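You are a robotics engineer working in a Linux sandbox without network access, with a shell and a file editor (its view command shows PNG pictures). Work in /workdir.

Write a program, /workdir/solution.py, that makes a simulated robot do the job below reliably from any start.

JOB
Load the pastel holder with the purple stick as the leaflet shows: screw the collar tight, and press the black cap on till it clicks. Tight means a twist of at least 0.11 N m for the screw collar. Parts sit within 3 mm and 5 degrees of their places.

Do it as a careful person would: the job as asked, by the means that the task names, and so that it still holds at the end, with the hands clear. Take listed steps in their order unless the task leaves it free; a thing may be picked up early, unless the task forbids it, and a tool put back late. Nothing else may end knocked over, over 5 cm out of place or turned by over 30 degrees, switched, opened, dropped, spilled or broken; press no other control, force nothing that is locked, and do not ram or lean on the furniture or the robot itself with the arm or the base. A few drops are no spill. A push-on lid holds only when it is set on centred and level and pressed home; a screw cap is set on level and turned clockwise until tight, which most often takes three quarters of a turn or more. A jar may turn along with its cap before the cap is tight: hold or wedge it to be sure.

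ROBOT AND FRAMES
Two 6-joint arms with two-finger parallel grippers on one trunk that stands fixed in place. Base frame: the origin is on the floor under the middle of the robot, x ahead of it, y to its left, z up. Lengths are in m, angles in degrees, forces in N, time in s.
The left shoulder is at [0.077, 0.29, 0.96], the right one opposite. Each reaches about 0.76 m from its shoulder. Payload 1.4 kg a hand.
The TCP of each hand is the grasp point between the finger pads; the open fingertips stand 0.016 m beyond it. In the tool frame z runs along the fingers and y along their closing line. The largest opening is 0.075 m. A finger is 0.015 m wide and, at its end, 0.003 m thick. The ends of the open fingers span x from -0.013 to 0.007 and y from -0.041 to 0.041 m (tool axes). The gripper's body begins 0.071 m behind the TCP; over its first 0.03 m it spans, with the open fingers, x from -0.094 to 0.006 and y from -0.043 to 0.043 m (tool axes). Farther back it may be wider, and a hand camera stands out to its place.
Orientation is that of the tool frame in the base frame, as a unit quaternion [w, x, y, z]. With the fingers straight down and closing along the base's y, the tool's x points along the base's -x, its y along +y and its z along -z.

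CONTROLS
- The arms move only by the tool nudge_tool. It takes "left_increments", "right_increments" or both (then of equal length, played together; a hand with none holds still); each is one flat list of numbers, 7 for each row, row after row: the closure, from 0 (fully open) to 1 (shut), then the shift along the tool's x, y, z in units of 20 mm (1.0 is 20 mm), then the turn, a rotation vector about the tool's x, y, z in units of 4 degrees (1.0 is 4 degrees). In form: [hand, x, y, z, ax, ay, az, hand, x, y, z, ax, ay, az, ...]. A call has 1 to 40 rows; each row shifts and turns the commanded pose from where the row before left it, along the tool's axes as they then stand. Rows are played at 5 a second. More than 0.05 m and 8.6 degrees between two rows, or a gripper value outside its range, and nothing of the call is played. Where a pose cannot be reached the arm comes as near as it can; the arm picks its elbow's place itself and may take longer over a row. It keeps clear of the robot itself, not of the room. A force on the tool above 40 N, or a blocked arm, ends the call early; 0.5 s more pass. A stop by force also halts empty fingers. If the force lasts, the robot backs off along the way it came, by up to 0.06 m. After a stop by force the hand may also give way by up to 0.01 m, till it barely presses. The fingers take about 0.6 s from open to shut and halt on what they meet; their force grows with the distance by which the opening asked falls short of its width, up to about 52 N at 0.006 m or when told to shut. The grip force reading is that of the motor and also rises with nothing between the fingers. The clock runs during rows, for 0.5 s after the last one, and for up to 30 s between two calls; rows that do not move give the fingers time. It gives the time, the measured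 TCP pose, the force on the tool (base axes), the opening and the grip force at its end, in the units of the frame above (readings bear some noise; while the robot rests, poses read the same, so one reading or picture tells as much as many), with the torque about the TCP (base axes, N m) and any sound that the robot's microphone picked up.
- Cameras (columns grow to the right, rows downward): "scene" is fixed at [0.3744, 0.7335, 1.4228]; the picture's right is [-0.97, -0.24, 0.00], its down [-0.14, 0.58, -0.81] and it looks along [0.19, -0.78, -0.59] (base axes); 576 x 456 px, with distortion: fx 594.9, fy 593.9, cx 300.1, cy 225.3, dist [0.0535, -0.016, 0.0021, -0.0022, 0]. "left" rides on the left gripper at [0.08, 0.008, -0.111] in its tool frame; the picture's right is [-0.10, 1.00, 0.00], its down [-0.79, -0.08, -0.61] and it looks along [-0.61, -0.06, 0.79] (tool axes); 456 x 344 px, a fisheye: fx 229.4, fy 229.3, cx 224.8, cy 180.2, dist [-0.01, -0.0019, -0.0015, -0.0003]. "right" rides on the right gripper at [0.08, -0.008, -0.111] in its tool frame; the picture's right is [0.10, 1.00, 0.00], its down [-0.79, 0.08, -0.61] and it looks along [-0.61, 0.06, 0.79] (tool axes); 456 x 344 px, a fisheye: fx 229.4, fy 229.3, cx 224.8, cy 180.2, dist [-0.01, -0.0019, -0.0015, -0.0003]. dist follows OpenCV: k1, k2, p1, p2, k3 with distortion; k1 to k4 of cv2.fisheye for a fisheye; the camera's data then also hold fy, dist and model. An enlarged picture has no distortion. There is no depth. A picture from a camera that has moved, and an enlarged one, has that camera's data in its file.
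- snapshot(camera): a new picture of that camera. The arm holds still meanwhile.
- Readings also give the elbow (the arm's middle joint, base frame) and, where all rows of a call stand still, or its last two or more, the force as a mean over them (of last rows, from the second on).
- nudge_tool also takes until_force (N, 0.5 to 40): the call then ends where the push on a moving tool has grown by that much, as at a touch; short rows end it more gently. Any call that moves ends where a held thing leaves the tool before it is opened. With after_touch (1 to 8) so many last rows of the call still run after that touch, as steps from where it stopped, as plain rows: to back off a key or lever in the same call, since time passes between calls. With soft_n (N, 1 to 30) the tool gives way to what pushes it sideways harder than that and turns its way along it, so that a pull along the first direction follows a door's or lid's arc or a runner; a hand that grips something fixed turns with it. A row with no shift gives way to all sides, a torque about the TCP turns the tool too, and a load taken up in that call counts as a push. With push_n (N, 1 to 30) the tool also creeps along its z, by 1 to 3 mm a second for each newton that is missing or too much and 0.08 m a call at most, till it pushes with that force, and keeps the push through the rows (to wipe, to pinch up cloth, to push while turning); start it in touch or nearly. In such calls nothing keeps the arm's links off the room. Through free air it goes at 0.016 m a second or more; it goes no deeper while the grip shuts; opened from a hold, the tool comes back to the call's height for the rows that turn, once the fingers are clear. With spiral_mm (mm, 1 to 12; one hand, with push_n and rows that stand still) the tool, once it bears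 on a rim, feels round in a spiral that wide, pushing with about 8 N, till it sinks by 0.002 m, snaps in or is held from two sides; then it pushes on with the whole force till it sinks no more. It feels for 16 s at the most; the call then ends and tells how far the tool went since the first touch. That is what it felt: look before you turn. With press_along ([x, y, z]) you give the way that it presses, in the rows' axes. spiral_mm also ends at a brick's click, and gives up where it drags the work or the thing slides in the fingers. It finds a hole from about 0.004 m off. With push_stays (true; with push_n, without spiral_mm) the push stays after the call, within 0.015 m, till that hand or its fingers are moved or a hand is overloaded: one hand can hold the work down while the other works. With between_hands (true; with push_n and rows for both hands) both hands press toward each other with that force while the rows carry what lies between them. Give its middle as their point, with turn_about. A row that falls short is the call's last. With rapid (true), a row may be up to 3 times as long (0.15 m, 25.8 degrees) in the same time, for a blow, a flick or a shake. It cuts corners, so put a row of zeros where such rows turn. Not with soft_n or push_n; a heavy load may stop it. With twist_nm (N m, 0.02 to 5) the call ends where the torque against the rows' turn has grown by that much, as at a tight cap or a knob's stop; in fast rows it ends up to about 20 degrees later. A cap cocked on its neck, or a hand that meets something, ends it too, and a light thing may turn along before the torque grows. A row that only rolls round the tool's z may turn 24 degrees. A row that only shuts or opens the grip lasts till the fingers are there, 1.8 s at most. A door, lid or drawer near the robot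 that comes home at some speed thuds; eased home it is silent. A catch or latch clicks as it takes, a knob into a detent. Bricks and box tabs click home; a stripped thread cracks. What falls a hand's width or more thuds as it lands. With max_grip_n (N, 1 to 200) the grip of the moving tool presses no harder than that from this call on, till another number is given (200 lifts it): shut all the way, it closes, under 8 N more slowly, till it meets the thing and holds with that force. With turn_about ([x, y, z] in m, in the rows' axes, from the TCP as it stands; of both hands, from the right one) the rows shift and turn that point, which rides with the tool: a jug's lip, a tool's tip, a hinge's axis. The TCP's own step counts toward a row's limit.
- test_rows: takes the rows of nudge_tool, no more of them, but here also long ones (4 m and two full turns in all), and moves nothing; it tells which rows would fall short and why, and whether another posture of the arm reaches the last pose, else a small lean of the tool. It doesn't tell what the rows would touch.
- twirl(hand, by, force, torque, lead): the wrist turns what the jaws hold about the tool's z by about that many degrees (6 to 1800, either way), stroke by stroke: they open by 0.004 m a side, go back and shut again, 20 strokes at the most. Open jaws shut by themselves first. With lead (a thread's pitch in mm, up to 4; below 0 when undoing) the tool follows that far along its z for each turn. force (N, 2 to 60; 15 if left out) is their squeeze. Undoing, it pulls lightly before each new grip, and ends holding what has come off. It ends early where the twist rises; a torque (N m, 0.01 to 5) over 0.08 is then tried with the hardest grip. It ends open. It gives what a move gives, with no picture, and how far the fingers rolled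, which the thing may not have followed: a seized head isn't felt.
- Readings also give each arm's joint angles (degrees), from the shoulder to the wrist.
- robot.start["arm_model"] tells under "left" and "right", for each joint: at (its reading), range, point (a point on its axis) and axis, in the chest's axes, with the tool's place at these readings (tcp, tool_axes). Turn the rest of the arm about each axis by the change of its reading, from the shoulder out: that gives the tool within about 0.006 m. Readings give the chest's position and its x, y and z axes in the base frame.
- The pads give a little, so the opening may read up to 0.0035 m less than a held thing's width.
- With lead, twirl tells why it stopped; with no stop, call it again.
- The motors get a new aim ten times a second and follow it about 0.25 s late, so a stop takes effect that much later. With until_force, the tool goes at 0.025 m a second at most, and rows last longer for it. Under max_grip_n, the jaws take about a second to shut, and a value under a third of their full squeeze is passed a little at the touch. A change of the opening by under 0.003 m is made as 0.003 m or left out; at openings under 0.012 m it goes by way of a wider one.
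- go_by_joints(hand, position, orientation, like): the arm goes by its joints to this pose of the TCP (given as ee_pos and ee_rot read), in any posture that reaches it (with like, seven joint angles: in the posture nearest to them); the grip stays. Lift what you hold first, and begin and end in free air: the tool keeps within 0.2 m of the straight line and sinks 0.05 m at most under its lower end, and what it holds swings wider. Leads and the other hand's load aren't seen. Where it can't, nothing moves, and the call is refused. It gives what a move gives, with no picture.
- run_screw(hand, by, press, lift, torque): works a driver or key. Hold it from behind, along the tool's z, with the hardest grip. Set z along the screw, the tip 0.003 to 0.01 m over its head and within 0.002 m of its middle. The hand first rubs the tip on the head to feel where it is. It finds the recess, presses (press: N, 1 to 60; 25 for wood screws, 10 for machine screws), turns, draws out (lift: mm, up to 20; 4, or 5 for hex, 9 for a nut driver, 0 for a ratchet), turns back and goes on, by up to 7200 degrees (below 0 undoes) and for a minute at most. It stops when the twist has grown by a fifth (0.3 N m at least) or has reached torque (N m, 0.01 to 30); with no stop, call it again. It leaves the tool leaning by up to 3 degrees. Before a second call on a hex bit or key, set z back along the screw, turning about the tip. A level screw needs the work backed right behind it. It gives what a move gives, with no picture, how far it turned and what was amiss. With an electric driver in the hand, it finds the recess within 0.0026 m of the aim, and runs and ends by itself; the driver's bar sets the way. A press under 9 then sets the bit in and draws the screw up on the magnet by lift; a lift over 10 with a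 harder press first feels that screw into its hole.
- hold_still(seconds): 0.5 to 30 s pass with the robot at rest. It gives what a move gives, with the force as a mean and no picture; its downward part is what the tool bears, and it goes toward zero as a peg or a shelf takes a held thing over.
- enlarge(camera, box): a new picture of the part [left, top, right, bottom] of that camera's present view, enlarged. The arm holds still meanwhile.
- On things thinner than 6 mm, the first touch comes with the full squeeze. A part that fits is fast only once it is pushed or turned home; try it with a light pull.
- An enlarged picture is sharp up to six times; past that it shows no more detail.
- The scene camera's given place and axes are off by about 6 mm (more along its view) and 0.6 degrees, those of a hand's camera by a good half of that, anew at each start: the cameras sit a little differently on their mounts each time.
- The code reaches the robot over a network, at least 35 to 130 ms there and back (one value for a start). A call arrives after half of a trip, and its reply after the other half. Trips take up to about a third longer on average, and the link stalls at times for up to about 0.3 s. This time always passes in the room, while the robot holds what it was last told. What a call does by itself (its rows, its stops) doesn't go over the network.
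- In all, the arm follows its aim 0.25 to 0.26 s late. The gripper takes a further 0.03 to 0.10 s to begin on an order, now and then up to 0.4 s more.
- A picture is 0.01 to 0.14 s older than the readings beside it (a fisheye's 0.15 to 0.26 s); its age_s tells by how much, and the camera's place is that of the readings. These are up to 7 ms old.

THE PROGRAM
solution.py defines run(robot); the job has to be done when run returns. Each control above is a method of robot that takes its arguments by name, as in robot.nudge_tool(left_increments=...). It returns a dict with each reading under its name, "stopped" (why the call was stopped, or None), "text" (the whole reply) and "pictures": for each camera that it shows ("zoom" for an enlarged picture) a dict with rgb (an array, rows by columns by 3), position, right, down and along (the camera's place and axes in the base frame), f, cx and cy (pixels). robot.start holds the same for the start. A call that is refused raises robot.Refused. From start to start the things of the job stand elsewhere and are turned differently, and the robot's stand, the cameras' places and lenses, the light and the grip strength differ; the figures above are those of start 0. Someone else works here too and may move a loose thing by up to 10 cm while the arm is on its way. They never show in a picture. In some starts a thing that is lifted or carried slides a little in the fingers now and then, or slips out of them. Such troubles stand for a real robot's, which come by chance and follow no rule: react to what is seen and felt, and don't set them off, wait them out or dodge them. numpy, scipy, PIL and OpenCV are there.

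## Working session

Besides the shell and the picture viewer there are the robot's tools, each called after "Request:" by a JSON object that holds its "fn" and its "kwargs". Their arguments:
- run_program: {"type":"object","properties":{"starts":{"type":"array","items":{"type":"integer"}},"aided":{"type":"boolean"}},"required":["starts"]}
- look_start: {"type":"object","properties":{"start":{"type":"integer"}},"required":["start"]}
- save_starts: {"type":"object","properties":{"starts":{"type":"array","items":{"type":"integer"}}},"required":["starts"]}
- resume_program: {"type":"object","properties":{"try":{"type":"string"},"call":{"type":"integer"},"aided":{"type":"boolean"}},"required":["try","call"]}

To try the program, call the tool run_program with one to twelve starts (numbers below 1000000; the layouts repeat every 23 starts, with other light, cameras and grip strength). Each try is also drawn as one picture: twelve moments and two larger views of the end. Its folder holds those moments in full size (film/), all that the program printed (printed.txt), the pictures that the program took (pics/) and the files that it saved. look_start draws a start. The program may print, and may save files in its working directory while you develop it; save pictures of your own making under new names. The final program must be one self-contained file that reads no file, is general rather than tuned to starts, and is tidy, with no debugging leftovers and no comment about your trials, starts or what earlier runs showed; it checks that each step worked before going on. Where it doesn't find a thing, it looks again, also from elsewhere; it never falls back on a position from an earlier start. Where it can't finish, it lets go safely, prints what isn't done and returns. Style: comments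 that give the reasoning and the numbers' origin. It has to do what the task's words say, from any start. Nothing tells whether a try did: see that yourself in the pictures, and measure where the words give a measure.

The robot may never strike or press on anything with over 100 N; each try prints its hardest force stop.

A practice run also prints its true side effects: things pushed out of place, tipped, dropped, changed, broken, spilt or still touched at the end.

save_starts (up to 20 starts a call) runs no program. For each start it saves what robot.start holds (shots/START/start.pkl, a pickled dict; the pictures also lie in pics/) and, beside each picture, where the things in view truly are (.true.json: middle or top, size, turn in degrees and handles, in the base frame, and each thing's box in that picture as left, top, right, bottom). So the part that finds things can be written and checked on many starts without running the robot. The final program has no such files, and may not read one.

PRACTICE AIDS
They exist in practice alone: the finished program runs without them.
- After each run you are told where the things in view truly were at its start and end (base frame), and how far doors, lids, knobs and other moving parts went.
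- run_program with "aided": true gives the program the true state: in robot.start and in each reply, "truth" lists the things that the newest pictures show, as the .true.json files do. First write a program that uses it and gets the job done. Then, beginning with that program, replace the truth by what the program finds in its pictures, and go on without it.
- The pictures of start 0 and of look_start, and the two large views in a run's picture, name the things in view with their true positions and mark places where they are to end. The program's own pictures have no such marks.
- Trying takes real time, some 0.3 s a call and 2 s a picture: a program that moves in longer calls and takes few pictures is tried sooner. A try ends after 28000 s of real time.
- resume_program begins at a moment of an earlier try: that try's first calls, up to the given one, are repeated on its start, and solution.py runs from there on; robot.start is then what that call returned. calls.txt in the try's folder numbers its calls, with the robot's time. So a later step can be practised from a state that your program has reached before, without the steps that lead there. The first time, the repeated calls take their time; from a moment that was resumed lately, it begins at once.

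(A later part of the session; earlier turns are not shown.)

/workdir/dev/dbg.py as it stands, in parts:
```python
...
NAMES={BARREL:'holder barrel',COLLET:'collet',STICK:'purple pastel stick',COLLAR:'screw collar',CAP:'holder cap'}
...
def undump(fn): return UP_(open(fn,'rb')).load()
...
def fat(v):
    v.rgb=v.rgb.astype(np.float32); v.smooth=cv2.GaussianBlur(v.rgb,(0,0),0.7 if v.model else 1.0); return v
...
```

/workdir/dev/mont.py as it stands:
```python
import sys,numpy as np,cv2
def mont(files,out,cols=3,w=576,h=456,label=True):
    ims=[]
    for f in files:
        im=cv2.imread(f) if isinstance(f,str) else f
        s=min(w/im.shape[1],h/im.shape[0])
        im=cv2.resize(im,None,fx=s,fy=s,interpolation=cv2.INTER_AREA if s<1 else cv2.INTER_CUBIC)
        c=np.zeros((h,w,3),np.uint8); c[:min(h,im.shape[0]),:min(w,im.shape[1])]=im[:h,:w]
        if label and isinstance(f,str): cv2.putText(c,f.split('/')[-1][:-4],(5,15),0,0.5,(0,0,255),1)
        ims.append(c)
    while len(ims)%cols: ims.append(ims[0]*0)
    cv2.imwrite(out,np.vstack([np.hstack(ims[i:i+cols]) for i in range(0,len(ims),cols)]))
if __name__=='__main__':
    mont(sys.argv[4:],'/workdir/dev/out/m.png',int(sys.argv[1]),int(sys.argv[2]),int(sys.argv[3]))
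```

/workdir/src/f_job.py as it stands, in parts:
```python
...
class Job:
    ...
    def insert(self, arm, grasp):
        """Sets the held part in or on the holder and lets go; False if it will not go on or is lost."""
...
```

Request:
{"fn": "run_program", "kwargs": {"starts": [0,1,2,3,4,5,6,7,8,9,10,11], "aided": true}}

```text
start 0: the program ran to its end; ended at 33 s after 33 calls; force stops 0; side effects: none; picture: runs/023_start0/film.png
truly, at the start (base frame, m): collet middle [0.523, 0.067, 0.762], turned -34.0 degrees; purple pastel stick middle [0.651, 0.21, 0.775], turned -68.0 degrees; screw collar middle [0.517, -0.136, 0.76], turned -56.0 degrees; holder cap middle [0.482, -0.055, 0.762], turned -81.0 degrees; orange pastel stick middle [0.587, 0.175, 0.775], turned -90.0 degrees; holder barrel middle [0.617, 0.1, 0.8], turned -90.0 degrees; loading board middle [0.587, 0.1, 0.76], turned -90.0 degrees; teal pastel stick middle [0.587, 0.275, 0.775], turned -90.0 degrees
truly, at the end (base frame, m): collet middle [0.523, 0.067, 0.762], turned -34.0 degrees; purple pastel stick middle [0.651, 0.21, 0.775], turned -68.0 degrees; screw collar middle [0.517, -0.136, 0.76], turned -56.0 degrees; holder cap middle [0.482, -0.055, 0.762], turned -81.0 degrees; teal pastel stick middle [0.587, 0.275, 0.775], turned -90.0 degrees; orange pastel stick middle [0.587, 0.175, 0.775], turned -90.0 degrees; loading board middle [0.587, 0.1, 0.76], turned -90.0 degrees; holder barrel middle [0.617, 0.1, 0.8], turned -90.0 degrees; red duster middle [0.569, -0.603, 0.754], its own corners [[0.652, -0.542, 0.741], [0.648, -0.656, 0.741], [0.578, -0.717, 0.741], [0.448, -0.573, 0.741]], 42% lying open

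start 1: the program ran to its end; ended at 28 s after 32 calls; force stops 0; side effects: none; picture: runs/023_start1/film.png
truly, at the start (base frame, m): collet middle [0.39, -0.039, 0.762], turned 70.0 degrees; purple pastel stick middle [0.488, 0.288, 0.775], turned 94.0 degrees; screw collar middle [0.344, 0.058, 0.763], turned 62.0 degrees; holder cap middle [0.42, -0.149, 0.754], turned -132.0 degrees; orange pastel stick middle [0.437, 0.175, 0.775], turned -90.0 degrees; holder barrel middle [0.467, 0.1, 0.8], turned -90.0 degrees; teal pastel stick middle [0.437, 0.275, 0.775], turned -90.0 degrees; loading board middle [0.437, 0.1, 0.76], turned -90.0 degrees; red duster middle [0.419, -0.603, 0.754], its own corners [[0.502, -0.542, 0.741], [0.498, -0.656, 0.741], [0.428, -0.717, 0.741], [0.298, -0.573, 0.741]], 42% lying open; orange duster middle [0.599, -0.439, 0.755], its own corners [[0.618, -0.413, 0.741], [0.629, -0.497, 0.741], [0.558, -0.39, 0.741], [0.543, -0.328, 0.741]], 35% lying open
truly, at the end (base frame, m): collet middle [0.39, -0.039, 0.762], turned 70.0 degrees; purple pastel stick middle [0.488, 0.288, 0.775], turned 94.0 degrees; screw collar middle [0.344, 0.058, 0.763], turned 62.0 degrees; holder cap middle [0.42, -0.149, 0.754], turned -132.0 degrees; teal pastel stick middle [0.437, 0.275, 0.775], turned -90.0 degrees; orange pastel stick middle [0.437, 0.175, 0.775], turned -90.0 degrees; holder barrel middle [0.467, 0.1, 0.8], turned -90.0 degrees; loading board middle [0.437, 0.1, 0.76], turned -90.0 degrees; orange duster middle [0.599, -0.439, 0.755], its own corners [[0.618, -0.413, 0.741], [0.629, -0.497, 0.741], [0.558, -0.39, 0.741], [0.543, -0.328, 0.741]], 35% lying open; red duster middle [0.419,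 -0.603, 0.754], its own corners [[0.502, -0.542, 0.741], [0.498, -0.656, 0.741], [0.428, -0.717, 0.741], [0.298, -0.573, 0.741]], 42% lying open; yellow painting shirt middle [0.421, 0.735, 0.764], its own corners (two of the hem, then the upper outer ends) [[0.396, 0.762, 0.741], [0.383, 0.714, 0.742], [0.445, 0.644, 0.741], [0.326, 0.813, 0.743]], the middle of its top edge [0.424, 0.776, 0.741], 25% lying open

start 2: the program ran to its end; ended at 30 s after 31 calls; force stops 0; side effects: none; picture: runs/023_start2/film.png
truly, at the start (base frame, m): collet middle [0.44, -0.296, 0.754], turned 147.0 degrees; purple pastel stick middle [0.449, 0.109, 0.775], turned 121.0 degrees; screw collar middle [0.415, -0.187, 0.763], turned -74.0 degrees; holder cap middle [0.508, -0.259, 0.762], turned 49.0 degrees; teal pastel stick middle [0.487, 0.125, 0.775], turned -90.0 degrees; holder barrel middle [0.517, -0.05, 0.8], turned -90.0 degrees; orange pastel stick middle [0.487, 0.025, 0.775], turned -90.0 degrees; yellow painting shirt middle [0.472, 0.585, 0.764], its own corners (two of the hem, then the upper outer ends) [[0.447, 0.612, 0.741], [0.434, 0.564, 0.742], [0.496, 0.494, 0.741], [0.377, 0.663, 0.743]], the middle of its top edge [0.474, 0.626, 0.741], 25% lying open; loading board middle [0.487, -0.05, 0.76], turned -90.0 degrees
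truly, at the end (base frame, m): collet middle [0.44, -0.296, 0.754], turned 147.0 degrees; purple pastel stick middle [0.449, 0.109, 0.775], turned 121.0 degrees; screw collar middle [0.415, -0.187, 0.763], turned -74.0 degrees; holder cap middle [0.508, -0.259, 0.762], turned 49.0 degrees; teal pastel stick middle [0.487, 0.125, 0.775], turned -90.0 degrees; yellow painting shirt middle [0.472, 0.585, 0.764], its own corners (two of the hem, then the upper outer ends) [[0.447, 0.612, 0.741], [0.434, 0.564, 0.742], [0.496, 0.494, 0.741], [0.377, 0.663, 0.743]], the middle of its top edge [0.474, 0.626, 0.741], 25% lying open; holder barrel middle [0.517, -0.05, 0.8], turned -90.0 degrees; orange pastel stick middle [0.487, 0.025, 0.775], turned -90.0 degrees; loading board middle [0.487, -0.05, 0.76], turned -90.0 degrees; orange duster middle [0.649, -0.589, 0.755], its own corners [[0.668, -0.563, 0.741], [0.679, -0.647, 0.741], [0.608, -0.541, 0.741], [0.593, -0.478, 0.741]], 35% lying open

start 3: the program ran to its end; ended at 31 s after 32 calls; force stops 0; side effects: none; picture: runs/023_start3/film.png
truly, at the start (base frame, m): collet middle [0.475, -0.028, 0.762], turned -131.0 degrees; purple pastel stick middle [0.391, 0.175, 0.775], turned 81.0 degrees; screw collar middle [0.483, -0.09, 0.763], turned 124.0 degrees; holder cap middle [0.567, -0.114, 0.762], turned -97.0 degrees; orange pastel stick middle [0.487, 0.125, 0.775], turned -90.0 degrees; holder barrel middle [0.517, 0.05, 0.8], turned -90.0 degrees; loading board middle [0.487, 0.05, 0.76], turned -90.0 degrees; teal pastel stick middle [0.487, 0.225, 0.775], turned -90.0 degrees
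truly, at the end (base frame, m): collet middle [0.475, -0.028, 0.762], turned -131.0 degrees; purple pastel stick middle [0.391, 0.175, 0.775], turned 81.0 degrees; screw collar middle [0.483, -0.09, 0.763], turned 124.0 degrees; holder cap middle [0.567, -0.114, 0.762], turned -97.0 degrees; teal pastel stick middle [0.487, 0.225, 0.775], turned -90.0 degrees; orange pastel stick middle [0.487, 0.125, 0.775], turned -90.0 degrees; holder barrel middle [0.517, 0.05, 0.8], turned -90.0 degrees; loading board middle [0.487, 0.05, 0.76], turned -90.0 degrees; orange duster middle [0.649, -0.489, 0.755], its own corners [[0.668, -0.463, 0.741], [0.679, -0.547, 0.741], [0.608, -0.441, 0.741], [0.593, -0.378, 0.741]], 35% lying open; red duster middle [0.469, -0.653, 0.754], its own corners [[0.552, -0.592, 0.741], [0.548, -0.706, 0.741], [0.478, -0.767, 0.741], [0.348, -0.623, 0.741]], 42% lying open; yellow painting shirt middle [0.472, 0.685, 0.764], its own corners (two of the hem, then the upper outer ends) [[0.447, 0.712, 0.741], [0.434, 0.664, 0.742], [0.496, 0.594, 0.741], [0.377, 0.763, 0.743]], the middle of its top edge [0.474, 0.726, 0.741], 25% lying open

start 4: the program ran to its end; ended at 30 s after 32 calls; force stops 0; side effects: none; picture: runs/023_start4/film.png
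truly, at the start (base frame, m): collet middle [0.467, 0.023, 0.762], turned 132.0 degrees; purple pastel stick middle [0.437, 0.2, 0.775], turned -143.0 degrees; screw collar middle [0.624, -0.03, 0.756], turned -91.0 degrees; holder cap middle [0.393, -0.01, 0.762], turned 42.0 degrees; orange pastel stick middle [0.487, 0.125, 0.775], turned -90.0 degrees; teal pastel stick middle [0.487, 0.225, 0.775], turned -90.0 degrees; holder barrel middle [0.517, 0.05, 0.8], turned -90.0 degrees; loading board middle [0.487, 0.05, 0.76], turned -90.0 degrees; red duster middle [0.469, -0.653, 0.754], its own corners [[0.552, -0.592, 0.741], [0.548, -0.706, 0.741], [0.478, -0.767, 0.741], [0.348, -0.623, 0.741]], 42% lying open
truly, at the end (base frame, m): collet middle [0.467, 0.023, 0.762], turned 132.0 degrees; purple pastel stick middle [0.437, 0.2, 0.775], turned -143.0 degrees; screw collar middle [0.624, -0.03, 0.756], turned -91.0 degrees; holder cap middle [0.393, -0.01, 0.762], turned 42.0 degrees; teal pastel stick middle [0.487, 0.225, 0.775], turned -90.0 degrees; orange pastel stick middle [0.487, 0.125, 0.775], turned -90.0 degrees; holder barrel middle [0.517, 0.05, 0.8], turned -90.0 degrees; loading board middle [0.487, 0.05, 0.76], turned -90.0 degrees; orange duster middle [0.649, -0.489, 0.755], its own corners [[0.668, -0.463, 0.741], [0.679, -0.547, 0.741], [0.608, -0.441, 0.741], [0.593, -0.378, 0.741]], 35% lying open; red duster middle [0.469, -0.653, 0.754], its own corners [[0.552, -0.592, 0.741], [0.548, -0.706, 0.741], [0.478, -0.767, 0.741], [0.348, -0.623, 0.741]], 42% lying open; yellow painting shirt middle [0.472, 0.685, 0.764], its own corners (two of the hem, then the upper outer ends) [[0.447, 0.712, 0.741], [0.434, 0.664, 0.742],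 [0.496, 0.594, 0.741], [0.377, 0.763, 0.743]], the middle of its top edge [0.474, 0.726, 0.741], 25% lying open

start 5: the program ran to its end; ended at 31 s after 31 calls; force stops 0; side effects: none; picture: runs/023_start5/film.png
truly, at the start (base frame, m): collet middle [0.406, -0.128, 0.762], turned -86.0 degrees; purple pastel stick middle [0.537, 0.09, 0.775], turned -108.0 degrees; screw collar middle [0.538, -0.064, 0.763], turned 100.0 degrees; holder cap middle [0.439, -0.082, 0.762], turned 34.0 degrees; holder barrel middle [0.517, 0.0, 0.8], turned -90.0 degrees; orange pastel stick middle [0.487, 0.075, 0.775], turned -90.0 degrees; loading board middle [0.487, 0.0, 0.76], turned -90.0 degrees; teal pastel stick middle [0.487, 0.175, 0.775], turned -90.0 degrees
truly, at the end (base frame, m): collet middle [0.406, -0.128, 0.762], turned -86.0 degrees; purple pastel stick middle [0.537, 0.09, 0.775], turned -108.0 degrees; screw collar middle [0.538, -0.064, 0.763], turned 100.0 degrees; holder cap middle [0.439, -0.082, 0.762], turned 34.0 degrees; teal pastel stick middle [0.487, 0.175, 0.775], turned -90.0 degrees; orange pastel stick middle [0.487, 0.075, 0.775], turned -90.0 degrees; yellow painting shirt middle [0.472, 0.635, 0.764], its own corners (two of the hem, then the upper outer ends) [[0.447, 0.662, 0.741], [0.434, 0.614, 0.742], [0.496, 0.544, 0.741], [0.377, 0.713, 0.743]], the middle of its top edge [0.474, 0.676, 0.741], 25% lying open; holder barrel middle [0.517, 0.0, 0.8], turned -90.0 degrees; loading board middle [0.487, 0.0, 0.76], turned -90.0 degrees; orange duster middle [0.649, -0.539, 0.755], its own corners [[0.668, -0.513, 0.741], [0.679, -0.597, 0.741], [0.608, -0.491, 0.741], [0.593, -0.428, 0.741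]], 35% lying open; red duster middle [0.469, -0.703, 0.754], its own corners [[0.552, -0.642, 0.741], [0.548, -0.756, 0.741], [0.478, -0.817, 0.741], [0.348, -0.673, 0.741]], 42% lying open

start 6: the program ran to its end; ended at 32 s after 32 calls; force stops 0; side effects: none; picture: runs/023_start6/film.png
truly, at the start (base frame, m): collet middle [0.448, -0.153, 0.762], turned 146.0 degrees; purple pastel stick middle [0.5, 0.043, 0.775], turned -117.0 degrees; screw collar middle [0.525, -0.157, 0.763], turned -28.0 degrees; holder cap middle [0.495, -0.27, 0.762], turned -163.0 degrees; holder barrel middle [0.567, -0.1, 0.8], turned -90.0 degrees; teal pastel stick middle [0.537, 0.075, 0.775], turned -90.0 degrees; orange pastel stick middle [0.537, -0.025, 0.775], turned -90.0 degrees; loading board middle [0.537, -0.1, 0.76], turned -90.0 degrees
truly, at the end (base frame, m): collet middle [0.448, -0.153, 0.762], turned 146.0 degrees; purple pastel stick middle [0.5, 0.043, 0.775], turned -117.0 degrees; screw collar middle [0.525, -0.157, 0.763], turned -28.0 degrees; holder cap middle [0.495, -0.27, 0.762], turned -163.0 degrees; yellow painting shirt middle [0.522, 0.535, 0.764], its own corners (two of the hem, then the upper outer ends) [[0.497, 0.562, 0.741], [0.484, 0.514, 0.742], [0.546, 0.444, 0.741], [0.427, 0.613, 0.743]], the middle of its top edge [0.524, 0.576, 0.741], 25% lying open; holder barrel middle [0.567, -0.1, 0.8], turned -90.0 degrees; loading board middle [0.537, -0.1, 0.76], turned -90.0 degrees; teal pastel stick middle [0.537, 0.075, 0.775], turned -90.0 degrees; orange pastel stick middle [0.537, -0.025, 0.775], turned -90.0 degrees

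start 7: the program ran to its end; ended at 32 s after 33 calls; force stops 0; side effects: none; picture: runs/023_start7/film.png
truly, at the start (base frame, m): collet middle [0.52, -0.161, 0.762], turned -56.0 degrees; purple pastel stick middle [0.447, 0.054, 0.775], turned 62.0 degrees; screw collar middle [0.505, -0.11, 0.763], turned -38.0 degrees; holder cap middle [0.399, -0.181, 0.754], turned 176.0 degrees; teal pastel stick middle [0.537, 0.075, 0.775], turned -90.0 degrees; orange pastel stick middle [0.537, -0.025, 0.775], turned -90.0 degrees; holder barrel middle [0.567, -0.1, 0.8], turned -90.0 degrees; loading board middle [0.537, -0.1, 0.76], turned -90.0 degrees
truly, at the end (base frame, m): collet middle [0.52, -0.161, 0.762], turned -56.0 degrees; purple pastel stick middle [0.447, 0.054, 0.775], turned 62.0 degrees; screw collar middle [0.505, -0.11, 0.763], turned -38.0 degrees; holder cap middle [0.399, -0.181, 0.754], turned 176.0 degrees; yellow painting shirt middle [0.521, 0.535, 0.764], its own corners (two of the hem, then the upper outer ends) [[0.497, 0.562, 0.741], [0.484, 0.514, 0.742], [0.546, 0.444, 0.741], [0.426, 0.613, 0.743]], the middle of its top edge [0.524, 0.576, 0.741], 25% lying open; holder barrel middle [0.567, -0.1, 0.8], turned -90.0 degrees; teal pastel stick middle [0.537, 0.075, 0.775], turned -90.0 degrees; loading board middle [0.537, -0.1, 0.76], turned -90.0 degrees; orange pastel stick middle [0.537, -0.025, 0.775], turned -90.0 degrees

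start 8: the program ran to its end; ended at 30 s after 28 calls; force stops 0; side effects: none; picture: runs/023_start8/film.png
truly, at the start (base frame, m): collet middle [0.399, -0.147, 0.75], turned 90.0 degrees; purple pastel stick middle [0.468, 0.147, 0.775], turned 60.0 degrees; screw collar middle [0.439, -0.037, 0.763], turned 8.0 degrees; holder cap middle [0.51, -0.123, 0.762], turned -27.0 degrees; orange pastel stick middle [0.537, 0.075, 0.775], turned -90.0 degrees; holder barrel middle [0.567, 0.0, 0.8], turned -90.0 degrees; teal pastel stick middle [0.537, 0.175, 0.775], turned -90.0 degrees; loading board middle [0.537, 0.0, 0.76], turned -90.0 degrees
truly, at the end (base frame, m): collet middle [0.399, -0.147, 0.75], turned 90.0 degrees; purple pastel stick middle [0.468, 0.147, 0.775], turned 60.0 degrees; screw collar middle [0.439, -0.037, 0.763], turned 8.0 degrees; holder cap middle [0.51, -0.123, 0.762], turned -27.0 degrees; teal pastel stick middle [0.537, 0.175, 0.775], turned -90.0 degrees; orange pastel stick middle [0.537, 0.075, 0.775], turned -90.0 degrees; yellow painting shirt middle [0.521, 0.635, 0.764], its own corners (two of the hem, then the upper outer ends) [[0.497, 0.662, 0.741], [0.484, 0.614, 0.742], [0.546, 0.544, 0.741], [0.426, 0.713, 0.743]], the middle of its top edge [0.524, 0.676, 0.741], 25% lying open; holder barrel middle [0.567, 0.0, 0.8], turned -90.0 degrees; loading board middle [0.537, 0.0, 0.76], turned -90.0 degrees

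start 9: the program ran to its end; ended at 33 s after 32 calls; force stops 0; side effects: none; picture: runs/023_start9/film.png
truly, at the start (base frame, m): collet middle [0.462, -0.195, 0.75], turned 1.0 degrees; purple pastel stick middle [0.421, 0.173, 0.775], turned 16.0 degrees; screw collar middle [0.394, -0.042, 0.763], turned 3.0 degrees; holder cap middle [0.573, -0.134, 0.762], turned -43.0 degrees; orange pastel stick middle [0.487, 0.125, 0.775], turned -90.0 degrees; holder barrel middle [0.517, 0.05, 0.8], turned -90.0 degrees; loading board middle [0.487, 0.05, 0.76], turned -90.0 degrees; teal pastel stick middle [0.487, 0.225, 0.775], turned -90.0 degrees
truly, at the end (base frame, m): collet middle [0.462, -0.195, 0.75], turned 1.0 degrees; purple pastel stick middle [0.421, 0.173, 0.775], turned 16.0 degrees; screw collar middle [0.394, -0.042, 0.763], turned 3.0 degrees; holder cap middle [0.573, -0.134, 0.762], turned -43.0 degrees; teal pastel stick middle [0.487, 0.225, 0.775], turned -90.0 degrees; orange pastel stick middle [0.487, 0.125, 0.775], turned -90.0 degrees; holder barrel middle [0.517, 0.05, 0.8], turned -90.0 degrees; loading board middle [0.487, 0.05, 0.76], turned -90.0 degrees; red duster middle [0.469, -0.653, 0.754], its own corners [[0.552, -0.592, 0.741], [0.549, -0.706, 0.741], [0.478, -0.767, 0.741], [0.348, -0.623, 0.741]], 42% lying open; orange duster middle [0.649, -0.489, 0.755], its own corners [[0.668, -0.463, 0.741], [0.679, -0.547, 0.741], [0.608, -0.44, 0.741], [0.593, -0.378, 0.741]], 35% lying open; yellow painting shirt middle [0.471, 0.685, 0.764], its own corners (two of the hem, then the upper outer ends) [[0.447, 0.712, 0.741], [0.434, 0.664, 0.742], [0.496, 0.594, 0.741], [0.376, 0.763, 0.743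]], the middle of its top edge [0.474, 0.726, 0.741], 25% lying open

start 10: the program ran to its end; ended at 34 s after 33 calls; force stops 0; side effects: none; picture: runs/023_start10/film.png
truly, at the start (base frame, m): collet middle [0.46, -0.165, 0.762], turned -171.0 degrees; purple pastel stick middle [0.413, 0.162, 0.775], turned -116.0 degrees; screw collar middle [0.441, 0.011, 0.763], turned -137.0 degrees; holder cap middle [0.585, -0.097, 0.762], turned 167.0 degrees; orange pastel stick middle [0.487, 0.125, 0.775], turned -90.0 degrees; holder barrel middle [0.517, 0.05, 0.8], turned -90.0 degrees; teal pastel stick middle [0.487, 0.225, 0.775], turned -90.0 degrees; loading board middle [0.487, 0.05, 0.76], turned -90.0 degrees
truly, at the end (base frame, m): collet middle [0.46, -0.165, 0.762], turned -171.0 degrees; purple pastel stick middle [0.413, 0.162, 0.775], turned -116.0 degrees; screw collar middle [0.441, 0.011, 0.763], turned -137.0 degrees; holder cap middle [0.585, -0.097, 0.762], turned 167.0 degrees; teal pastel stick middle [0.487, 0.225, 0.775], turned -90.0 degrees; orange pastel stick middle [0.487, 0.125, 0.775], turned -90.0 degrees; holder barrel middle [0.517, 0.05, 0.8], turned -90.0 degrees; loading board middle [0.487, 0.05, 0.76], turned -90.0 degrees; orange duster middle [0.649, -0.489, 0.755], its own corners [[0.668, -0.463, 0.741], [0.679, -0.547, 0.741], [0.608, -0.441, 0.741], [0.593, -0.378, 0.741]], 35% lying open; red duster middle [0.469, -0.653, 0.754], its own corners [[0.552, -0.592, 0.741], [0.548, -0.706, 0.741], [0.478, -0.767, 0.741], [0.348, -0.623, 0.741]], 42% lying open; yellow painting shirt middle [0.472, 0.685, 0.764], its own corners (two of the hem, then the upper outer ends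) [[0.447, 0.712, 0.741], [0.434, 0.664, 0.742], [0.496, 0.594, 0.741], [0.377, 0.763, 0.743]], the middle of its top edge [0.474, 0.726, 0.741], 25% lying open

start 11: the program ran to its end; ended at 30 s after 31 calls; force stops 0; side effects: none; picture: runs/023_start11/film.png
truly, at the start (base frame, m): collet middle [0.381, -0.238, 0.762], turned -153.0 degrees; purple pastel stick middle [0.529, 0.009, 0.775], turned -112.0 degrees; screw collar middle [0.457, -0.308, 0.763], turned -38.0 degrees; holder cap middle [0.345, -0.192, 0.762], turned 120.0 degrees; holder barrel middle [0.467, -0.1, 0.8], turned -90.0 degrees; loading board middle [0.437, -0.1, 0.76], turned -90.0 degrees; orange pastel stick middle [0.437, -0.025, 0.775], turned -90.0 degrees; teal pastel stick middle [0.437, 0.075, 0.775], turned -90.0 degrees; yellow painting shirt middle [0.421, 0.535, 0.764], its own corners (two of the hem, then the upper outer ends) [[0.397, 0.562, 0.741], [0.384, 0.514, 0.742], [0.446, 0.444, 0.741], [0.326, 0.613, 0.743]], the middle of its top edge [0.424, 0.576, 0.741], 25% lying open
truly, at the end (base frame, m): collet middle [0.381, -0.238, 0.762], turned -153.0 degrees; purple pastel stick middle [0.529, 0.009, 0.775], turned -112.0 degrees; screw collar middle [0.457, -0.308, 0.763], turned -38.0 degrees; holder cap middle [0.345, -0.192, 0.762], turned 120.0 degrees; yellow painting shirt middle [0.421, 0.535, 0.764], its own corners (two of the hem, then the upper outer ends) [[0.397, 0.562, 0.741], [0.384, 0.514, 0.742], [0.446, 0.444, 0.741], [0.326, 0.613, 0.743]], the middle of its top edge [0.424, 0.576, 0.741], 25% lying open; holder barrel middle [0.467, -0.1, 0.8], turned -90.0 degrees; teal pastel stick middle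 [0.437, 0.075, 0.775], turned -90.0 degrees; loading board middle [0.437, -0.1, 0.76], turned -90.0 degrees; orange pastel stick middle [0.437, -0.025, 0.775], turned -90.0 degrees; blue painting shirt middle [0.671, 0.525, 0.765], its own corners (two of the hem, then the upper outer ends) [[0.652, 0.429, 0.741], [0.593, 0.578, 0.742], [0.633, 0.564, 0.741], [0.715, 0.446, 0.741]], the middle of its top edge [0.677, 0.564, 0.745], 22% lying open; orange duster middle [0.599, -0.639, 0.755], its own corners [[0.618, -0.613, 0.741], [0.629, -0.697, 0.741], [0.558, -0.59, 0.741], [0.543, -0.528, 0.741]], 35% lying open
```

```bash
cd /workdir; for k in 0 1 2 3 4 5 6 7 8 9 10 11; do echo "== $k: $(grep -v '^   #' runs/023_start$k/log.txt | cut -c1-100 | awk '{printf "%s %s | ", $1,$2}')"; done; grep -h STOP runs/023*/log.txt; df -h /workdir | tail -1; du -sh runs
```

```text
== 0: board 0.8405123 | mount 92 | cal 133 | cal 86 | cal 75 | mount 83 | cal 118 | cal 109 | cal 57 | cal 140 | CHECKPOINT surveyed | 
== 1: board 0.84489745 | mount 88 | cal 121 | cal 96 | cal 92 | mount 83 | cal 119 | cal 118 | cal 72 | cal 161 | CHECKPOINT surveyed | 
== 2: board 0.90531874 | mount 89 | cal 155 | cal 121 | cal 89 | mount 84 | cal 119 | cal 114 | cal 68 | cal 102 | CHECKPOINT surveyed | 
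== 3: board 0.75258994 | mount 92 | cal 117 | cal 117 | cal 91 | mount 79 | cal 109 | cal 101 | cal 60 | cal 92 | CHECKPOINT surveyed | 
== 4: board 0.8074697 | mount 88 | cal 77 | cal 70 | cal 66 | mount 82 | cal 144 | cal 111 | cal 68 | cal 78 | CHECKPOINT surveyed | 
== 5: board 0.65625453 | mount 92 | cal 134 | cal 116 | cal 113 | mount 79 | cal 121 | cal 114 | cal 67 | cal 101 | CHECKPOINT surveyed | 
== 6: board 0.6693408 | mount 92 | cal 150 | cal 116 | cal 112 | mount 90 | cal 145 | cal 124 | cal 73 | cal 120 | CHECKPOINT surveyed | 
== 7: board 0.76550263 | mount 89 | cal 127 | cal 100 | cal 84 | mount 85 | cal 137 | cal 114 | cal 70 | cal 159 | CHECKPOINT surveyed | 
== 8: board 0.88364214 | mount 84 | cal 129 | cal 86 | cal 77 | mount 88 | cal 137 | cal 107 | cal 70 | cal 62 | CHECKPOINT surveyed | 
== 9: board 0.7740788 | mount 91 | cal 107 | cal 103 | cal 104 | mount 88 | cal 143 | cal 113 | cal 64 | cal 99 | CHECKPOINT surveyed | 
== 10: board 0.70630085 | mount 90 | cal 122 | cal 103 | cal 90 | mount 83 | cal 139 | cal 112 | cal 66 | cal 100 | CHECKPOINT surveyed | 
== 11: board 0.8623207 | mount 89 | cal 141 | cal 114 | cal 82 | mount 91 | cal 122 | cal 106 | cal 67 | cal 156 | CHECKPOINT surveyed | 
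/dev/vda        252G  2.7G   79G   4% /
989M	runs
```

Request:
{"fn": "run_program", "kwargs": {"starts": [12,13,14,15,16,17,18,19,20,21,22], "aided": true}}

```text
start 12: the program ran to its end; ended at 31 s after 31 calls; force stops 0; side effects: none; picture: runs/024_start12/film.png
truly, at the start (base frame, m): collet middle [0.583, 0.004, 0.762], turned -36.0 degrees; purple pastel stick middle [0.444, 0.212, 0.775], turned 69.0 degrees; screw collar middle [0.388, -0.079, 0.763], turned 125.0 degrees; holder cap middle [0.434, 0.018, 0.762], turned -133.0 degrees; teal pastel stick middle [0.487, 0.225, 0.775], turned -90.0 degrees; orange pastel stick middle [0.487, 0.125, 0.775], turned -90.0 degrees; holder barrel middle [0.517, 0.05, 0.8], turned -90.0 degrees; loading board middle [0.487, 0.05, 0.76], turned -90.0 degrees
truly, at the end (base frame, m): collet middle [0.583, 0.004, 0.762], turned -36.0 degrees; purple pastel stick middle [0.444, 0.212, 0.775], turned 69.0 degrees; screw collar middle [0.388, -0.079, 0.763], turned 125.0 degrees; holder cap middle [0.434, 0.018, 0.762], turned -133.0 degrees; teal pastel stick middle [0.487, 0.225, 0.775], turned -90.0 degrees; orange pastel stick middle [0.487, 0.125, 0.775], turned -90.0 degrees; holder barrel middle [0.517, 0.05, 0.8], turned -90.0 degrees; loading board middle [0.487, 0.05, 0.76], turned -90.0 degrees; red duster middle [0.469, -0.653, 0.754], its own corners [[0.552, -0.592, 0.741], [0.549, -0.706, 0.741], [0.478, -0.767, 0.741], [0.348, -0.623, 0.741]], 42% lying open; orange duster middle [0.649, -0.489, 0.755], its own corners [[0.668, -0.463, 0.741], [0.679, -0.547, 0.741], [0.608, -0.44, 0.741], [0.593, -0.378, 0.741]], 35% lying open; yellow painting shirt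 middle [0.471, 0.685, 0.764], its own corners (two of the hem, then the upper outer ends) [[0.447, 0.712, 0.741], [0.434, 0.664, 0.742], [0.496, 0.594, 0.741], [0.376, 0.763, 0.743]], the middle of its top edge [0.474, 0.726, 0.741], 25% lying open

start 13: the program ran to its end; ended at 33 s after 33 calls; force stops 0; side effects: none; picture: runs/024_start13/film.png
truly, at the start (base frame, m): collet middle [0.455, -0.039, 0.762], turned -80.0 degrees; purple pastel stick middle [0.564, 0.183, 0.775], turned 89.0 degrees; screw collar middle [0.572, -0.063, 0.763], turned 164.0 degrees; holder cap middle [0.46, -0.175, 0.754], turned 62.0 degrees; orange pastel stick middle [0.487, 0.175, 0.775], turned -90.0 degrees; holder barrel middle [0.517, 0.1, 0.8], turned -90.0 degrees; loading board middle [0.487, 0.1, 0.76], turned -90.0 degrees; teal pastel stick middle [0.487, 0.275, 0.775], turned -90.0 degrees
truly, at the end (base frame, m): collet middle [0.455, -0.039, 0.762], turned -80.0 degrees; purple pastel stick middle [0.564, 0.183, 0.775], turned 89.0 degrees; screw collar middle [0.572, -0.063, 0.763], turned 164.0 degrees; holder cap middle [0.46, -0.175, 0.754], turned 62.0 degrees; teal pastel stick middle [0.487, 0.275, 0.775], turned -90.0 degrees; orange pastel stick middle [0.487, 0.175, 0.775], turned -90.0 degrees; holder barrel middle [0.517, 0.1, 0.8], turned -90.0 degrees; loading board middle [0.487, 0.1, 0.76], turned -90.0 degrees; red duster middle [0.469, -0.603, 0.754], its own corners [[0.552, -0.542, 0.741], [0.548, -0.656, 0.741], [0.478, -0.717, 0.741], [0.348, -0.573, 0.741]], 42% lying open; orange duster middle [0.649, -0.439, 0.755], its own corners [[0.668, -0.413, 0.741], [0.679, -0.497, 0.741], [0.608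, -0.39, 0.741], [0.593, -0.328, 0.741]], 35% lying open

start 14: the program ran to its end; ended at 29 s after 30 calls; force stops 0; side effects: none; picture: runs/024_start14/film.png
truly, at the start (base frame, m): collet middle [0.43, -0.055, 0.762], turned -12.0 degrees; purple pastel stick middle [0.396, 0.158, 0.775], turned 178.0 degrees; screw collar middle [0.332, -0.131, 0.763], turned 66.0 degrees; holder cap middle [0.546, 0.026, 0.762], turned 149.0 degrees; orange pastel stick middle [0.437, 0.125, 0.775], turned -90.0 degrees; teal pastel stick middle [0.437, 0.225, 0.775], turned -90.0 degrees; holder barrel middle [0.467, 0.05, 0.8], turned -90.0 degrees; loading board middle [0.437, 0.05, 0.76], turned -90.0 degrees; holder leaflet middle [0.689, 0.06, 0.873], turned -87.0 degrees
truly, at the end (base frame, m): collet middle [0.43, -0.055, 0.762], turned -12.0 degrees; purple pastel stick middle [0.396, 0.158, 0.775], turned 178.0 degrees; screw collar middle [0.332, -0.131, 0.763], turned 66.0 degrees; holder cap middle [0.546, 0.026, 0.762], turned 149.0 degrees; teal pastel stick middle [0.437, 0.225, 0.775], turned -90.0 degrees; orange pastel stick middle [0.437, 0.125, 0.775], turned -90.0 degrees; holder barrel middle [0.467, 0.05, 0.8], turned -90.0 degrees; loading board middle [0.437, 0.05, 0.76], turned -90.0 degrees; orange duster middle [0.599, -0.489, 0.755], its own corners [[0.618, -0.463, 0.741], [0.629, -0.547, 0.741], [0.558, -0.44, 0.741], [0.543, -0.378, 0.741]], 35% lying open; red duster middle [0.419, -0.653, 0.754], its own corners [[0.502, -0.592, 0.741], [0.499, -0.706, 0.741], [0.428, -0.767, 0.741], [0.298, -0.623, 0.741]], 42% lying open; yellow painting shirt middle [0.421, 0.685, 0.764], its own corners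 (two of the hem, then the upper outer ends) [[0.397, 0.712, 0.741], [0.384, 0.664, 0.742], [0.446, 0.594, 0.741], [0.326, 0.763, 0.743]], the middle of its top edge [0.424, 0.726, 0.741], 25% lying open

start 15: the program ran to its end; ended at 30 s after 32 calls; force stops 0; side effects: none; picture: runs/024_start15/film.png
truly, at the start (base frame, m): collet middle [0.556, -0.129, 0.762], turned -23.0 degrees; purple pastel stick middle [0.416, 0.071, 0.775], turned 81.0 degrees; screw collar middle [0.47, -0.3, 0.755], turned 111.0 degrees; holder cap middle [0.397, -0.244, 0.762], turned -45.0 degrees; orange pastel stick middle [0.487, 0.025, 0.775], turned -90.0 degrees; teal pastel stick middle [0.487, 0.125, 0.775], turned -90.0 degrees; holder barrel middle [0.517, -0.05, 0.8], turned -90.0 degrees; loading board middle [0.487, -0.05, 0.76], turned -90.0 degrees
truly, at the end (base frame, m): collet middle [0.556, -0.129, 0.762], turned -23.0 degrees; purple pastel stick middle [0.416, 0.071, 0.775], turned 81.0 degrees; screw collar middle [0.47, -0.3, 0.755], turned 111.0 degrees; holder cap middle [0.397, -0.244, 0.762], turned -45.0 degrees; teal pastel stick middle [0.487, 0.125, 0.775], turned -90.0 degrees; yellow painting shirt middle [0.472, 0.585, 0.764], its own corners (two of the hem, then the upper outer ends) [[0.447, 0.612, 0.741], [0.434, 0.564, 0.742], [0.496, 0.494, 0.741], [0.377, 0.663, 0.743]], the middle of its top edge [0.474, 0.626, 0.741], 25% lying open; orange pastel stick middle [0.487, 0.025, 0.775], turned -90.0 degrees; holder barrel middle [0.517, -0.05, 0.8], turned -90.0 degrees; loading board middle [0.487, -0.05, 0.76], turned -90.0 degrees; orange duster middle [0.649, -0.589, 0.755], its own corners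 [[0.668, -0.563, 0.741], [0.679, -0.647, 0.741], [0.608, -0.541, 0.741], [0.593, -0.478, 0.741]], 35% lying open

start 16: the program ran to its end; ended at 30 s after 31 calls; force stops 0; side effects: none; picture: runs/024_start16/film.png
truly, at the start (base frame, m): collet middle [0.512, -0.093, 0.762], turned -23.0 degrees; purple pastel stick middle [0.467, 0.202, 0.775], turned -96.0 degrees; screw collar middle [0.369, -0.134, 0.76], turned -141.0 degrees; holder cap middle [0.522, 0.099, 0.762], turned 100.0 degrees; orange pastel stick middle [0.437, 0.175, 0.775], turned -90.0 degrees; holder barrel middle [0.467, 0.1, 0.8], turned -90.0 degrees; teal pastel stick middle [0.437, 0.275, 0.775], turned -90.0 degrees; loading board middle [0.437, 0.1, 0.76], turned -90.0 degrees; red duster middle [0.419, -0.603, 0.754], its own corners [[0.502, -0.542, 0.741], [0.498, -0.656, 0.741], [0.428, -0.717, 0.741], [0.298, -0.573, 0.741]], 42% lying open; orange duster middle [0.599, -0.439, 0.755], its own corners [[0.618, -0.413, 0.741], [0.629, -0.497, 0.741], [0.558, -0.39, 0.741], [0.543, -0.328, 0.741]], 35% lying open
truly, at the end (base frame, m): collet middle [0.512, -0.093, 0.762], turned -23.0 degrees; purple pastel stick middle [0.467, 0.202, 0.775], turned -96.0 degrees; screw collar middle [0.369, -0.134, 0.76], turned -141.0 degrees; holder cap middle [0.522, 0.099, 0.762], turned 100.0 degrees; teal pastel stick middle [0.437, 0.275, 0.775], turned -90.0 degrees; orange pastel stick middle [0.437, 0.175, 0.775], turned -90.0 degrees; holder barrel middle [0.467, 0.1, 0.8], turned -90.0 degrees; loading board middle [0.437, 0.1, 0.76], turned -90.0 degrees; orange duster middle [0.599, -0.439, 0.755], its own corners [[0.618, -0.413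, 0.741], [0.629, -0.497, 0.741], [0.558, -0.39, 0.741], [0.543, -0.328, 0.741]], 35% lying open; red duster middle [0.419, -0.603, 0.754], its own corners [[0.502, -0.542, 0.741], [0.498, -0.656, 0.741], [0.428, -0.717, 0.741], [0.298, -0.573, 0.741]], 42% lying open; holder leaflet middle [0.748, 0.153, 0.873], turned -104.0 degrees

start 17: the program ran to its end; ended at 30 s after 30 calls; force stops 0; side effects: none; picture: runs/024_start17/film.png
truly, at the start (base frame, m): collet middle [0.576, -0.084, 0.762], turned -4.0 degrees; purple pastel stick middle [0.535, 0.207, 0.775], turned 35.0 degrees; screw collar middle [0.405, -0.228, 0.761], turned -43.0 degrees; holder cap middle [0.433, -0.149, 0.762], turned -136.0 degrees; orange pastel stick middle [0.487, 0.075, 0.775], turned -90.0 degrees; teal pastel stick middle [0.487, 0.175, 0.775], turned -90.0 degrees; holder barrel middle [0.517, 0.0, 0.8], turned -90.0 degrees; loading board middle [0.487, 0.0, 0.76], turned -90.0 degrees
truly, at the end (base frame, m): collet middle [0.576, -0.084, 0.762], turned -4.0 degrees; purple pastel stick middle [0.535, 0.207, 0.775], turned 35.0 degrees; screw collar middle [0.405, -0.228, 0.761], turned -43.0 degrees; holder cap middle [0.433, -0.149, 0.762], turned -136.0 degrees; teal pastel stick middle [0.487, 0.175, 0.775], turned -90.0 degrees; orange pastel stick middle [0.487, 0.075, 0.775], turned -90.0 degrees; yellow painting shirt middle [0.471, 0.635, 0.764], its own corners (two of the hem, then the upper outer ends) [[0.447, 0.662, 0.741], [0.434, 0.614, 0.742], [0.496, 0.544, 0.741], [0.376, 0.713, 0.743]], the middle of its top edge [0.474, 0.676, 0.741], 25% lying open; holder barrel middle [0.517, 0.0, 0.8], turned -90.0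 degrees; loading board middle [0.487, 0.0, 0.76], turned -90.0 degrees; orange duster middle [0.649, -0.539, 0.755], its own corners [[0.668, -0.513, 0.741], [0.679, -0.597, 0.741], [0.608, -0.49, 0.741], [0.593, -0.428, 0.741]], 35% lying open

start 18: the program ran to its end; ended at 30 s after 33 calls; force stops 0; side effects: none; picture: runs/024_start18/film.png
truly, at the start (base frame, m): collet middle [0.466, -0.212, 0.762], turned 32.0 degrees; purple pastel stick middle [0.463, 0.063, 0.775], turned -141.0 degrees; screw collar middle [0.525, -0.223, 0.763], turned 85.0 degrees; holder cap middle [0.517, -0.087, 0.762], turned 100.0 degrees; orange pastel stick middle [0.537, 0.025, 0.775], turned -90.0 degrees; teal pastel stick middle [0.537, 0.125, 0.775], turned -90.0 degrees; holder barrel middle [0.567, -0.05, 0.8], turned -90.0 degrees; loading board middle [0.537, -0.05, 0.76], turned -90.0 degrees
truly, at the end (base frame, m): collet middle [0.466, -0.212, 0.762], turned 32.0 degrees; purple pastel stick middle [0.463, 0.063, 0.775], turned -141.0 degrees; screw collar middle [0.525, -0.223, 0.763], turned 85.0 degrees; holder cap middle [0.517, -0.087, 0.762], turned 100.0 degrees; teal pastel stick middle [0.537, 0.125, 0.775], turned -90.0 degrees; yellow painting shirt middle [0.522, 0.585, 0.764], its own corners (two of the hem, then the upper outer ends) [[0.497, 0.612, 0.741], [0.484, 0.564, 0.742], [0.546, 0.494, 0.741], [0.427, 0.663, 0.743]], the middle of its top edge [0.524, 0.626, 0.741], 25% lying open; orange pastel stick middle [0.537, 0.025, 0.775], turned -90.0 degrees; holder barrel middle [0.567, -0.05, 0.8], turned -90.0 degrees; loading board middle [0.537, -0.05, 0.76], turned -90.0 degrees

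start 19: the program ran to its end; ended at 30 s after 32 calls; force stops 0; side effects: none; picture: runs/024_start19/film.png
truly, at the start (base frame, m): collet middle [0.486, -0.178, 0.762], turned 38.0 degrees; purple pastel stick middle [0.534, 0.15, 0.775], turned 59.0 degrees; screw collar middle [0.455, -0.096, 0.763], turned 101.0 degrees; holder cap middle [0.484, -0.288, 0.757], turned -128.0 degrees; orange pastel stick middle [0.487, 0.025, 0.775], turned -90.0 degrees; teal pastel stick middle [0.487, 0.125, 0.775], turned -90.0 degrees; holder barrel middle [0.517, -0.05, 0.8], turned -90.0 degrees; loading board middle [0.487, -0.05, 0.76], turned -90.0 degrees
truly, at the end (base frame, m): collet middle [0.486, -0.178, 0.762], turned 38.0 degrees; purple pastel stick middle [0.534, 0.15, 0.775], turned 59.0 degrees; screw collar middle [0.455, -0.096, 0.763], turned 101.0 degrees; holder cap middle [0.484, -0.288, 0.757], turned -128.0 degrees; teal pastel stick middle [0.487, 0.125, 0.775], turned -90.0 degrees; yellow painting shirt middle [0.471, 0.585, 0.764], its own corners (two of the hem, then the upper outer ends) [[0.447, 0.612, 0.741], [0.434, 0.564, 0.742], [0.496, 0.494, 0.741], [0.376, 0.663, 0.743]], the middle of its top edge [0.474, 0.626, 0.741], 25% lying open; holder barrel middle [0.517, -0.05, 0.8], turned -90.0 degrees; orange pastel stick middle [0.487, 0.025, 0.775], turned -90.0 degrees; loading board middle [0.487, -0.05, 0.76], turned -90.0 degrees

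start 20: the program ran to its end; ended at 33 s after 32 calls; force stops 0; side effects: none; picture: runs/024_start20/film.png
truly, at the start (base frame, m): collet middle [0.478, -0.012, 0.762], turned -74.0 degrees; purple pastel stick middle [0.571, 0.211, 0.775], turned -126.0 degrees; screw collar middle [0.556, -0.229, 0.761], turned 74.0 degrees; holder cap middle [0.489, -0.084, 0.762], turned -40.0 degrees; orange pastel stick middle [0.537, 0.075, 0.775], turned -90.0 degrees; teal pastel stick middle [0.537, 0.175, 0.775], turned -90.0 degrees; holder barrel middle [0.567, 0.0, 0.8], turned -90.0 degrees; loading board middle [0.537, 0.0, 0.76], turned -90.0 degrees; red duster middle [0.519, -0.703, 0.754], its own corners [[0.602, -0.642, 0.741], [0.598, -0.756, 0.741], [0.528, -0.817, 0.741], [0.398, -0.673, 0.741]], 42% lying open
truly, at the end (base frame, m): collet middle [0.478, -0.012, 0.762], turned -74.0 degrees; purple pastel stick middle [0.571, 0.211, 0.775], turned -126.0 degrees; screw collar middle [0.556, -0.229, 0.761], turned 74.0 degrees; holder cap middle [0.489, -0.084, 0.762], turned -40.0 degrees; teal pastel stick middle [0.537, 0.175, 0.775], turned -90.0 degrees; orange pastel stick middle [0.537, 0.075, 0.775], turned -90.0 degrees; yellow painting shirt middle [0.522, 0.635, 0.764], its own corners (two of the hem, then the upper outer ends) [[0.497, 0.662, 0.741], [0.484, 0.614, 0.742], [0.546, 0.544, 0.741], [0.427, 0.713, 0.743]], the middle of its top edge [0.524, 0.676, 0.741], 25% lying open; holder barrel middle [0.567, 0.0, 0.8], turned -90.0 degrees; loading board middle [0.537, 0.0, 0.76], turned -90.0 degrees; orange duster middle [0.699, -0.539, 0.755], its own corners [[0.718, -0.513, 0.741], [0.729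, -0.597, 0.741], [0.658, -0.491, 0.741], [0.643, -0.428, 0.741]], 35% lying open

start 21: the program ran to its end; ended at 30 s after 30 calls; force stops 0; side effects: none; picture: runs/024_start21/film.png
truly, at the start (base frame, m): collet middle [0.553, -0.121, 0.762], turned -45.0 degrees; purple pastel stick middle [0.508, 0.164, 0.775], turned 144.0 degrees; screw collar middle [0.522, -0.21, 0.763], turned 84.0 degrees; holder cap middle [0.407, -0.103, 0.754], turned 143.0 degrees; teal pastel stick middle [0.537, 0.175, 0.775], turned -90.0 degrees; orange pastel stick middle [0.537, 0.075, 0.775], turned -90.0 degrees; holder barrel middle [0.567, 0.0, 0.8], turned -90.0 degrees; loading board middle [0.537, 0.0, 0.76], turned -90.0 degrees
truly, at the end (base frame, m): collet middle [0.553, -0.121, 0.762], turned -45.0 degrees; purple pastel stick middle [0.508, 0.164, 0.775], turned 144.0 degrees; screw collar middle [0.522, -0.21, 0.763], turned 84.0 degrees; holder cap middle [0.407, -0.103, 0.754], turned 143.0 degrees; teal pastel stick middle [0.537, 0.175, 0.775], turned -90.0 degrees; orange pastel stick middle [0.537, 0.075, 0.775], turned -90.0 degrees; yellow painting shirt middle [0.521, 0.635, 0.764], its own corners (two of the hem, then the upper outer ends) [[0.497, 0.662, 0.741], [0.484, 0.614, 0.742], [0.546, 0.544, 0.741], [0.426, 0.713, 0.743]], the middle of its top edge [0.524, 0.676, 0.741], 25% lying open; holder barrel middle [0.567, 0.0, 0.8], turned -90.0 degrees; loading board middle [0.537, 0.0, 0.76], turned -90.0 degrees

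start 22: the program ran to its end; ended at 29 s after 30 calls; force stops 0; side effects: none; picture: runs/024_start22/film.png
truly, at the start (base frame, m): collet middle [0.469, 0.0, 0.762], turned -80.0 degrees; purple pastel stick middle [0.516, 0.191, 0.775], turned -108.0 degrees; screw collar middle [0.423, 0.03, 0.763], turned 70.0 degrees; holder cap middle [0.585, -0.072, 0.762], turned 150.0 degrees; orange pastel stick middle [0.487, 0.125, 0.775], turned -90.0 degrees; teal pastel stick middle [0.487, 0.225, 0.775], turned -90.0 degrees; holder barrel middle [0.517, 0.05, 0.8], turned -90.0 degrees; loading board middle [0.487, 0.05, 0.76], turned -90.0 degrees; red duster middle [0.469, -0.653, 0.754], its own corners [[0.552, -0.592, 0.741], [0.549, -0.706, 0.741], [0.478, -0.767, 0.741], [0.348, -0.623, 0.741]], 42% lying open
truly, at the end (base frame, m): collet middle [0.469, 0.0, 0.762], turned -80.0 degrees; purple pastel stick middle [0.516, 0.191, 0.775], turned -108.0 degrees; screw collar middle [0.423, 0.03, 0.763], turned 70.0 degrees; holder cap middle [0.585, -0.072, 0.762], turned 150.0 degrees; teal pastel stick middle [0.487, 0.225, 0.775], turned -90.0 degrees; orange pastel stick middle [0.487, 0.125, 0.775], turned -90.0 degrees; holder barrel middle [0.517, 0.05, 0.8], turned -90.0 degrees; loading board middle [0.487, 0.05, 0.76], turned -90.0 degrees; orange duster middle [0.649, -0.489, 0.755], its own corners [[0.668, -0.463, 0.741], [0.679, -0.547, 0.741], [0.608, -0.44, 0.741], [0.593, -0.378, 0.741]], 35% lying open; red duster middle [0.469, -0.653, 0.754], its own corners [[0.552, -0.592, 0.741], [0.549, -0.706, 0.741], [0.478, -0.767, 0.741], [0.348, -0.623, 0.741]], 42% lying open; yellow painting shirt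 middle [0.471, 0.685, 0.764], its own corners (two of the hem, then the upper outer ends) [[0.447, 0.712, 0.741], [0.434, 0.664, 0.742], [0.496, 0.594, 0.741], [0.376, 0.763, 0.743]], the middle of its top edge [0.474, 0.726, 0.741], 25% lying open
```

```bash
cd /workdir; for k in $(seq 12 22); do echo "== $k: $(grep -v '^   #' runs/024_start$k/log.txt | cut -c1-100 | awk '{printf "%s %s | ", $1,$2}')"; done; grep -h STOP runs/024*/log.txt
cat > dev/sv.py <<'E'
from dbg import *
def path(k): return '/workdir/runs/%s_start%d'%('023' if k<12 else '024',k)
def survey(k):
    board,out=undump(path(k)+'/survey.pkl'); tr={}
    for o in out[::-1]: tr.update(o[3] or {})
    off=board[:3,3]-np.r_[tr['loading board']['centre'][:2],BOARD_Z]
    whole={t:fat(v) for t,s,v,_ in out if s is None}
    zooms={(t,s):v for t,s,v,_ in out if isinstance(s,Turned)}
    at={s:np.array(tr[n]['centre'])+off for s,n in NAMES.items()}
    return board,whole,zooms,at,tr
E
python - <<'E'
import sys; sys.path.insert(0,'dev')
from sv import *
from mont import mont
ims=[]
for k in (4,19):
    b,w,z,at,tr=survey(k); ims+=[v.rgb[::-1,::-1,::-1].astype(np.uint8) if t!='s' else v.rgb[...,::-1].astype(np.uint8) for t,v in w.items()]+[np.zeros((344,456,3),np.uint8)]
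mont(ims,'dev/out/m.png',4,456,344)
E
```

```text
== 12: board 0.7598712 | mount 85 | cal 109 | cal 112 | cal 88 | mount 77 | cal 144 | cal 110 | cal 69 | cal 107 | CHECKPOINT surveyed | 
== 13: board 0.6645657 | mount 89 | cal 118 | cal 117 | cal 87 | mount 83 | cal 115 | cal 108 | cal 65 | cal 161 | CHECKPOINT surveyed | 
== 14: board 0.7592916 | mount 87 | cal 125 | cal 113 | cal 94 | mount 85 | cal 4 | cal 7 | cal 3 | cal 134 | CHECKPOINT surveyed | 
== 15: board 0.57744163 | mount 90 | cal 127 | cal 113 | cal 107 | mount 85 | cal 38 | cal 100 | cal 46 | cal 103 | CHECKPOINT surveyed | 
== 16: board 0.8719677 | mount 88 | cal 115 | cal 94 | cal 88 | mount 87 | cal 139 | cal 111 | cal 60 | cal 73 | CHECKPOINT surveyed | 
== 17: board 0.7287271 | mount 91 | cal 141 | cal 112 | cal 91 | mount 84 | cal 107 | cal 117 | cal 65 | cal 46 | CHECKPOINT surveyed | 
== 18: board 0.79063356 | mount 87 | cal 133 | cal 97 | cal 73 | mount 91 | cal 145 | cal 119 | cal 73 | cal 79 | CHECKPOINT surveyed | 
== 19: board 0.70755494 | mount 88 | cal 142 | cal 86 | cal 71 | mount 92 | cal 99 | cal 91 | cal 20 | cal 16 | CHECKPOINT surveyed | 
== 20: board 0.817343 | mount 88 | cal 141 | cal 109 | cal 113 | mount 50 | cal 143 | cal 99 | cal 64 | cal 112 | CHECKPOINT surveyed | 
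== 21: board 0.8493222 | mount 83 | cal 140 | cal 116 | cal 77 | mount 87 | cal 123 | cal 108 | cal 64 | cal 94 | CHECKPOINT surveyed | 
== 22: board 0.6603628 | mount 86 | cal 118 | cal 94 | cal 81 | mount 89 | cal 141 | cal 116 | cal 66 | cal 6 | CHECKPOINT surveyed | 
```

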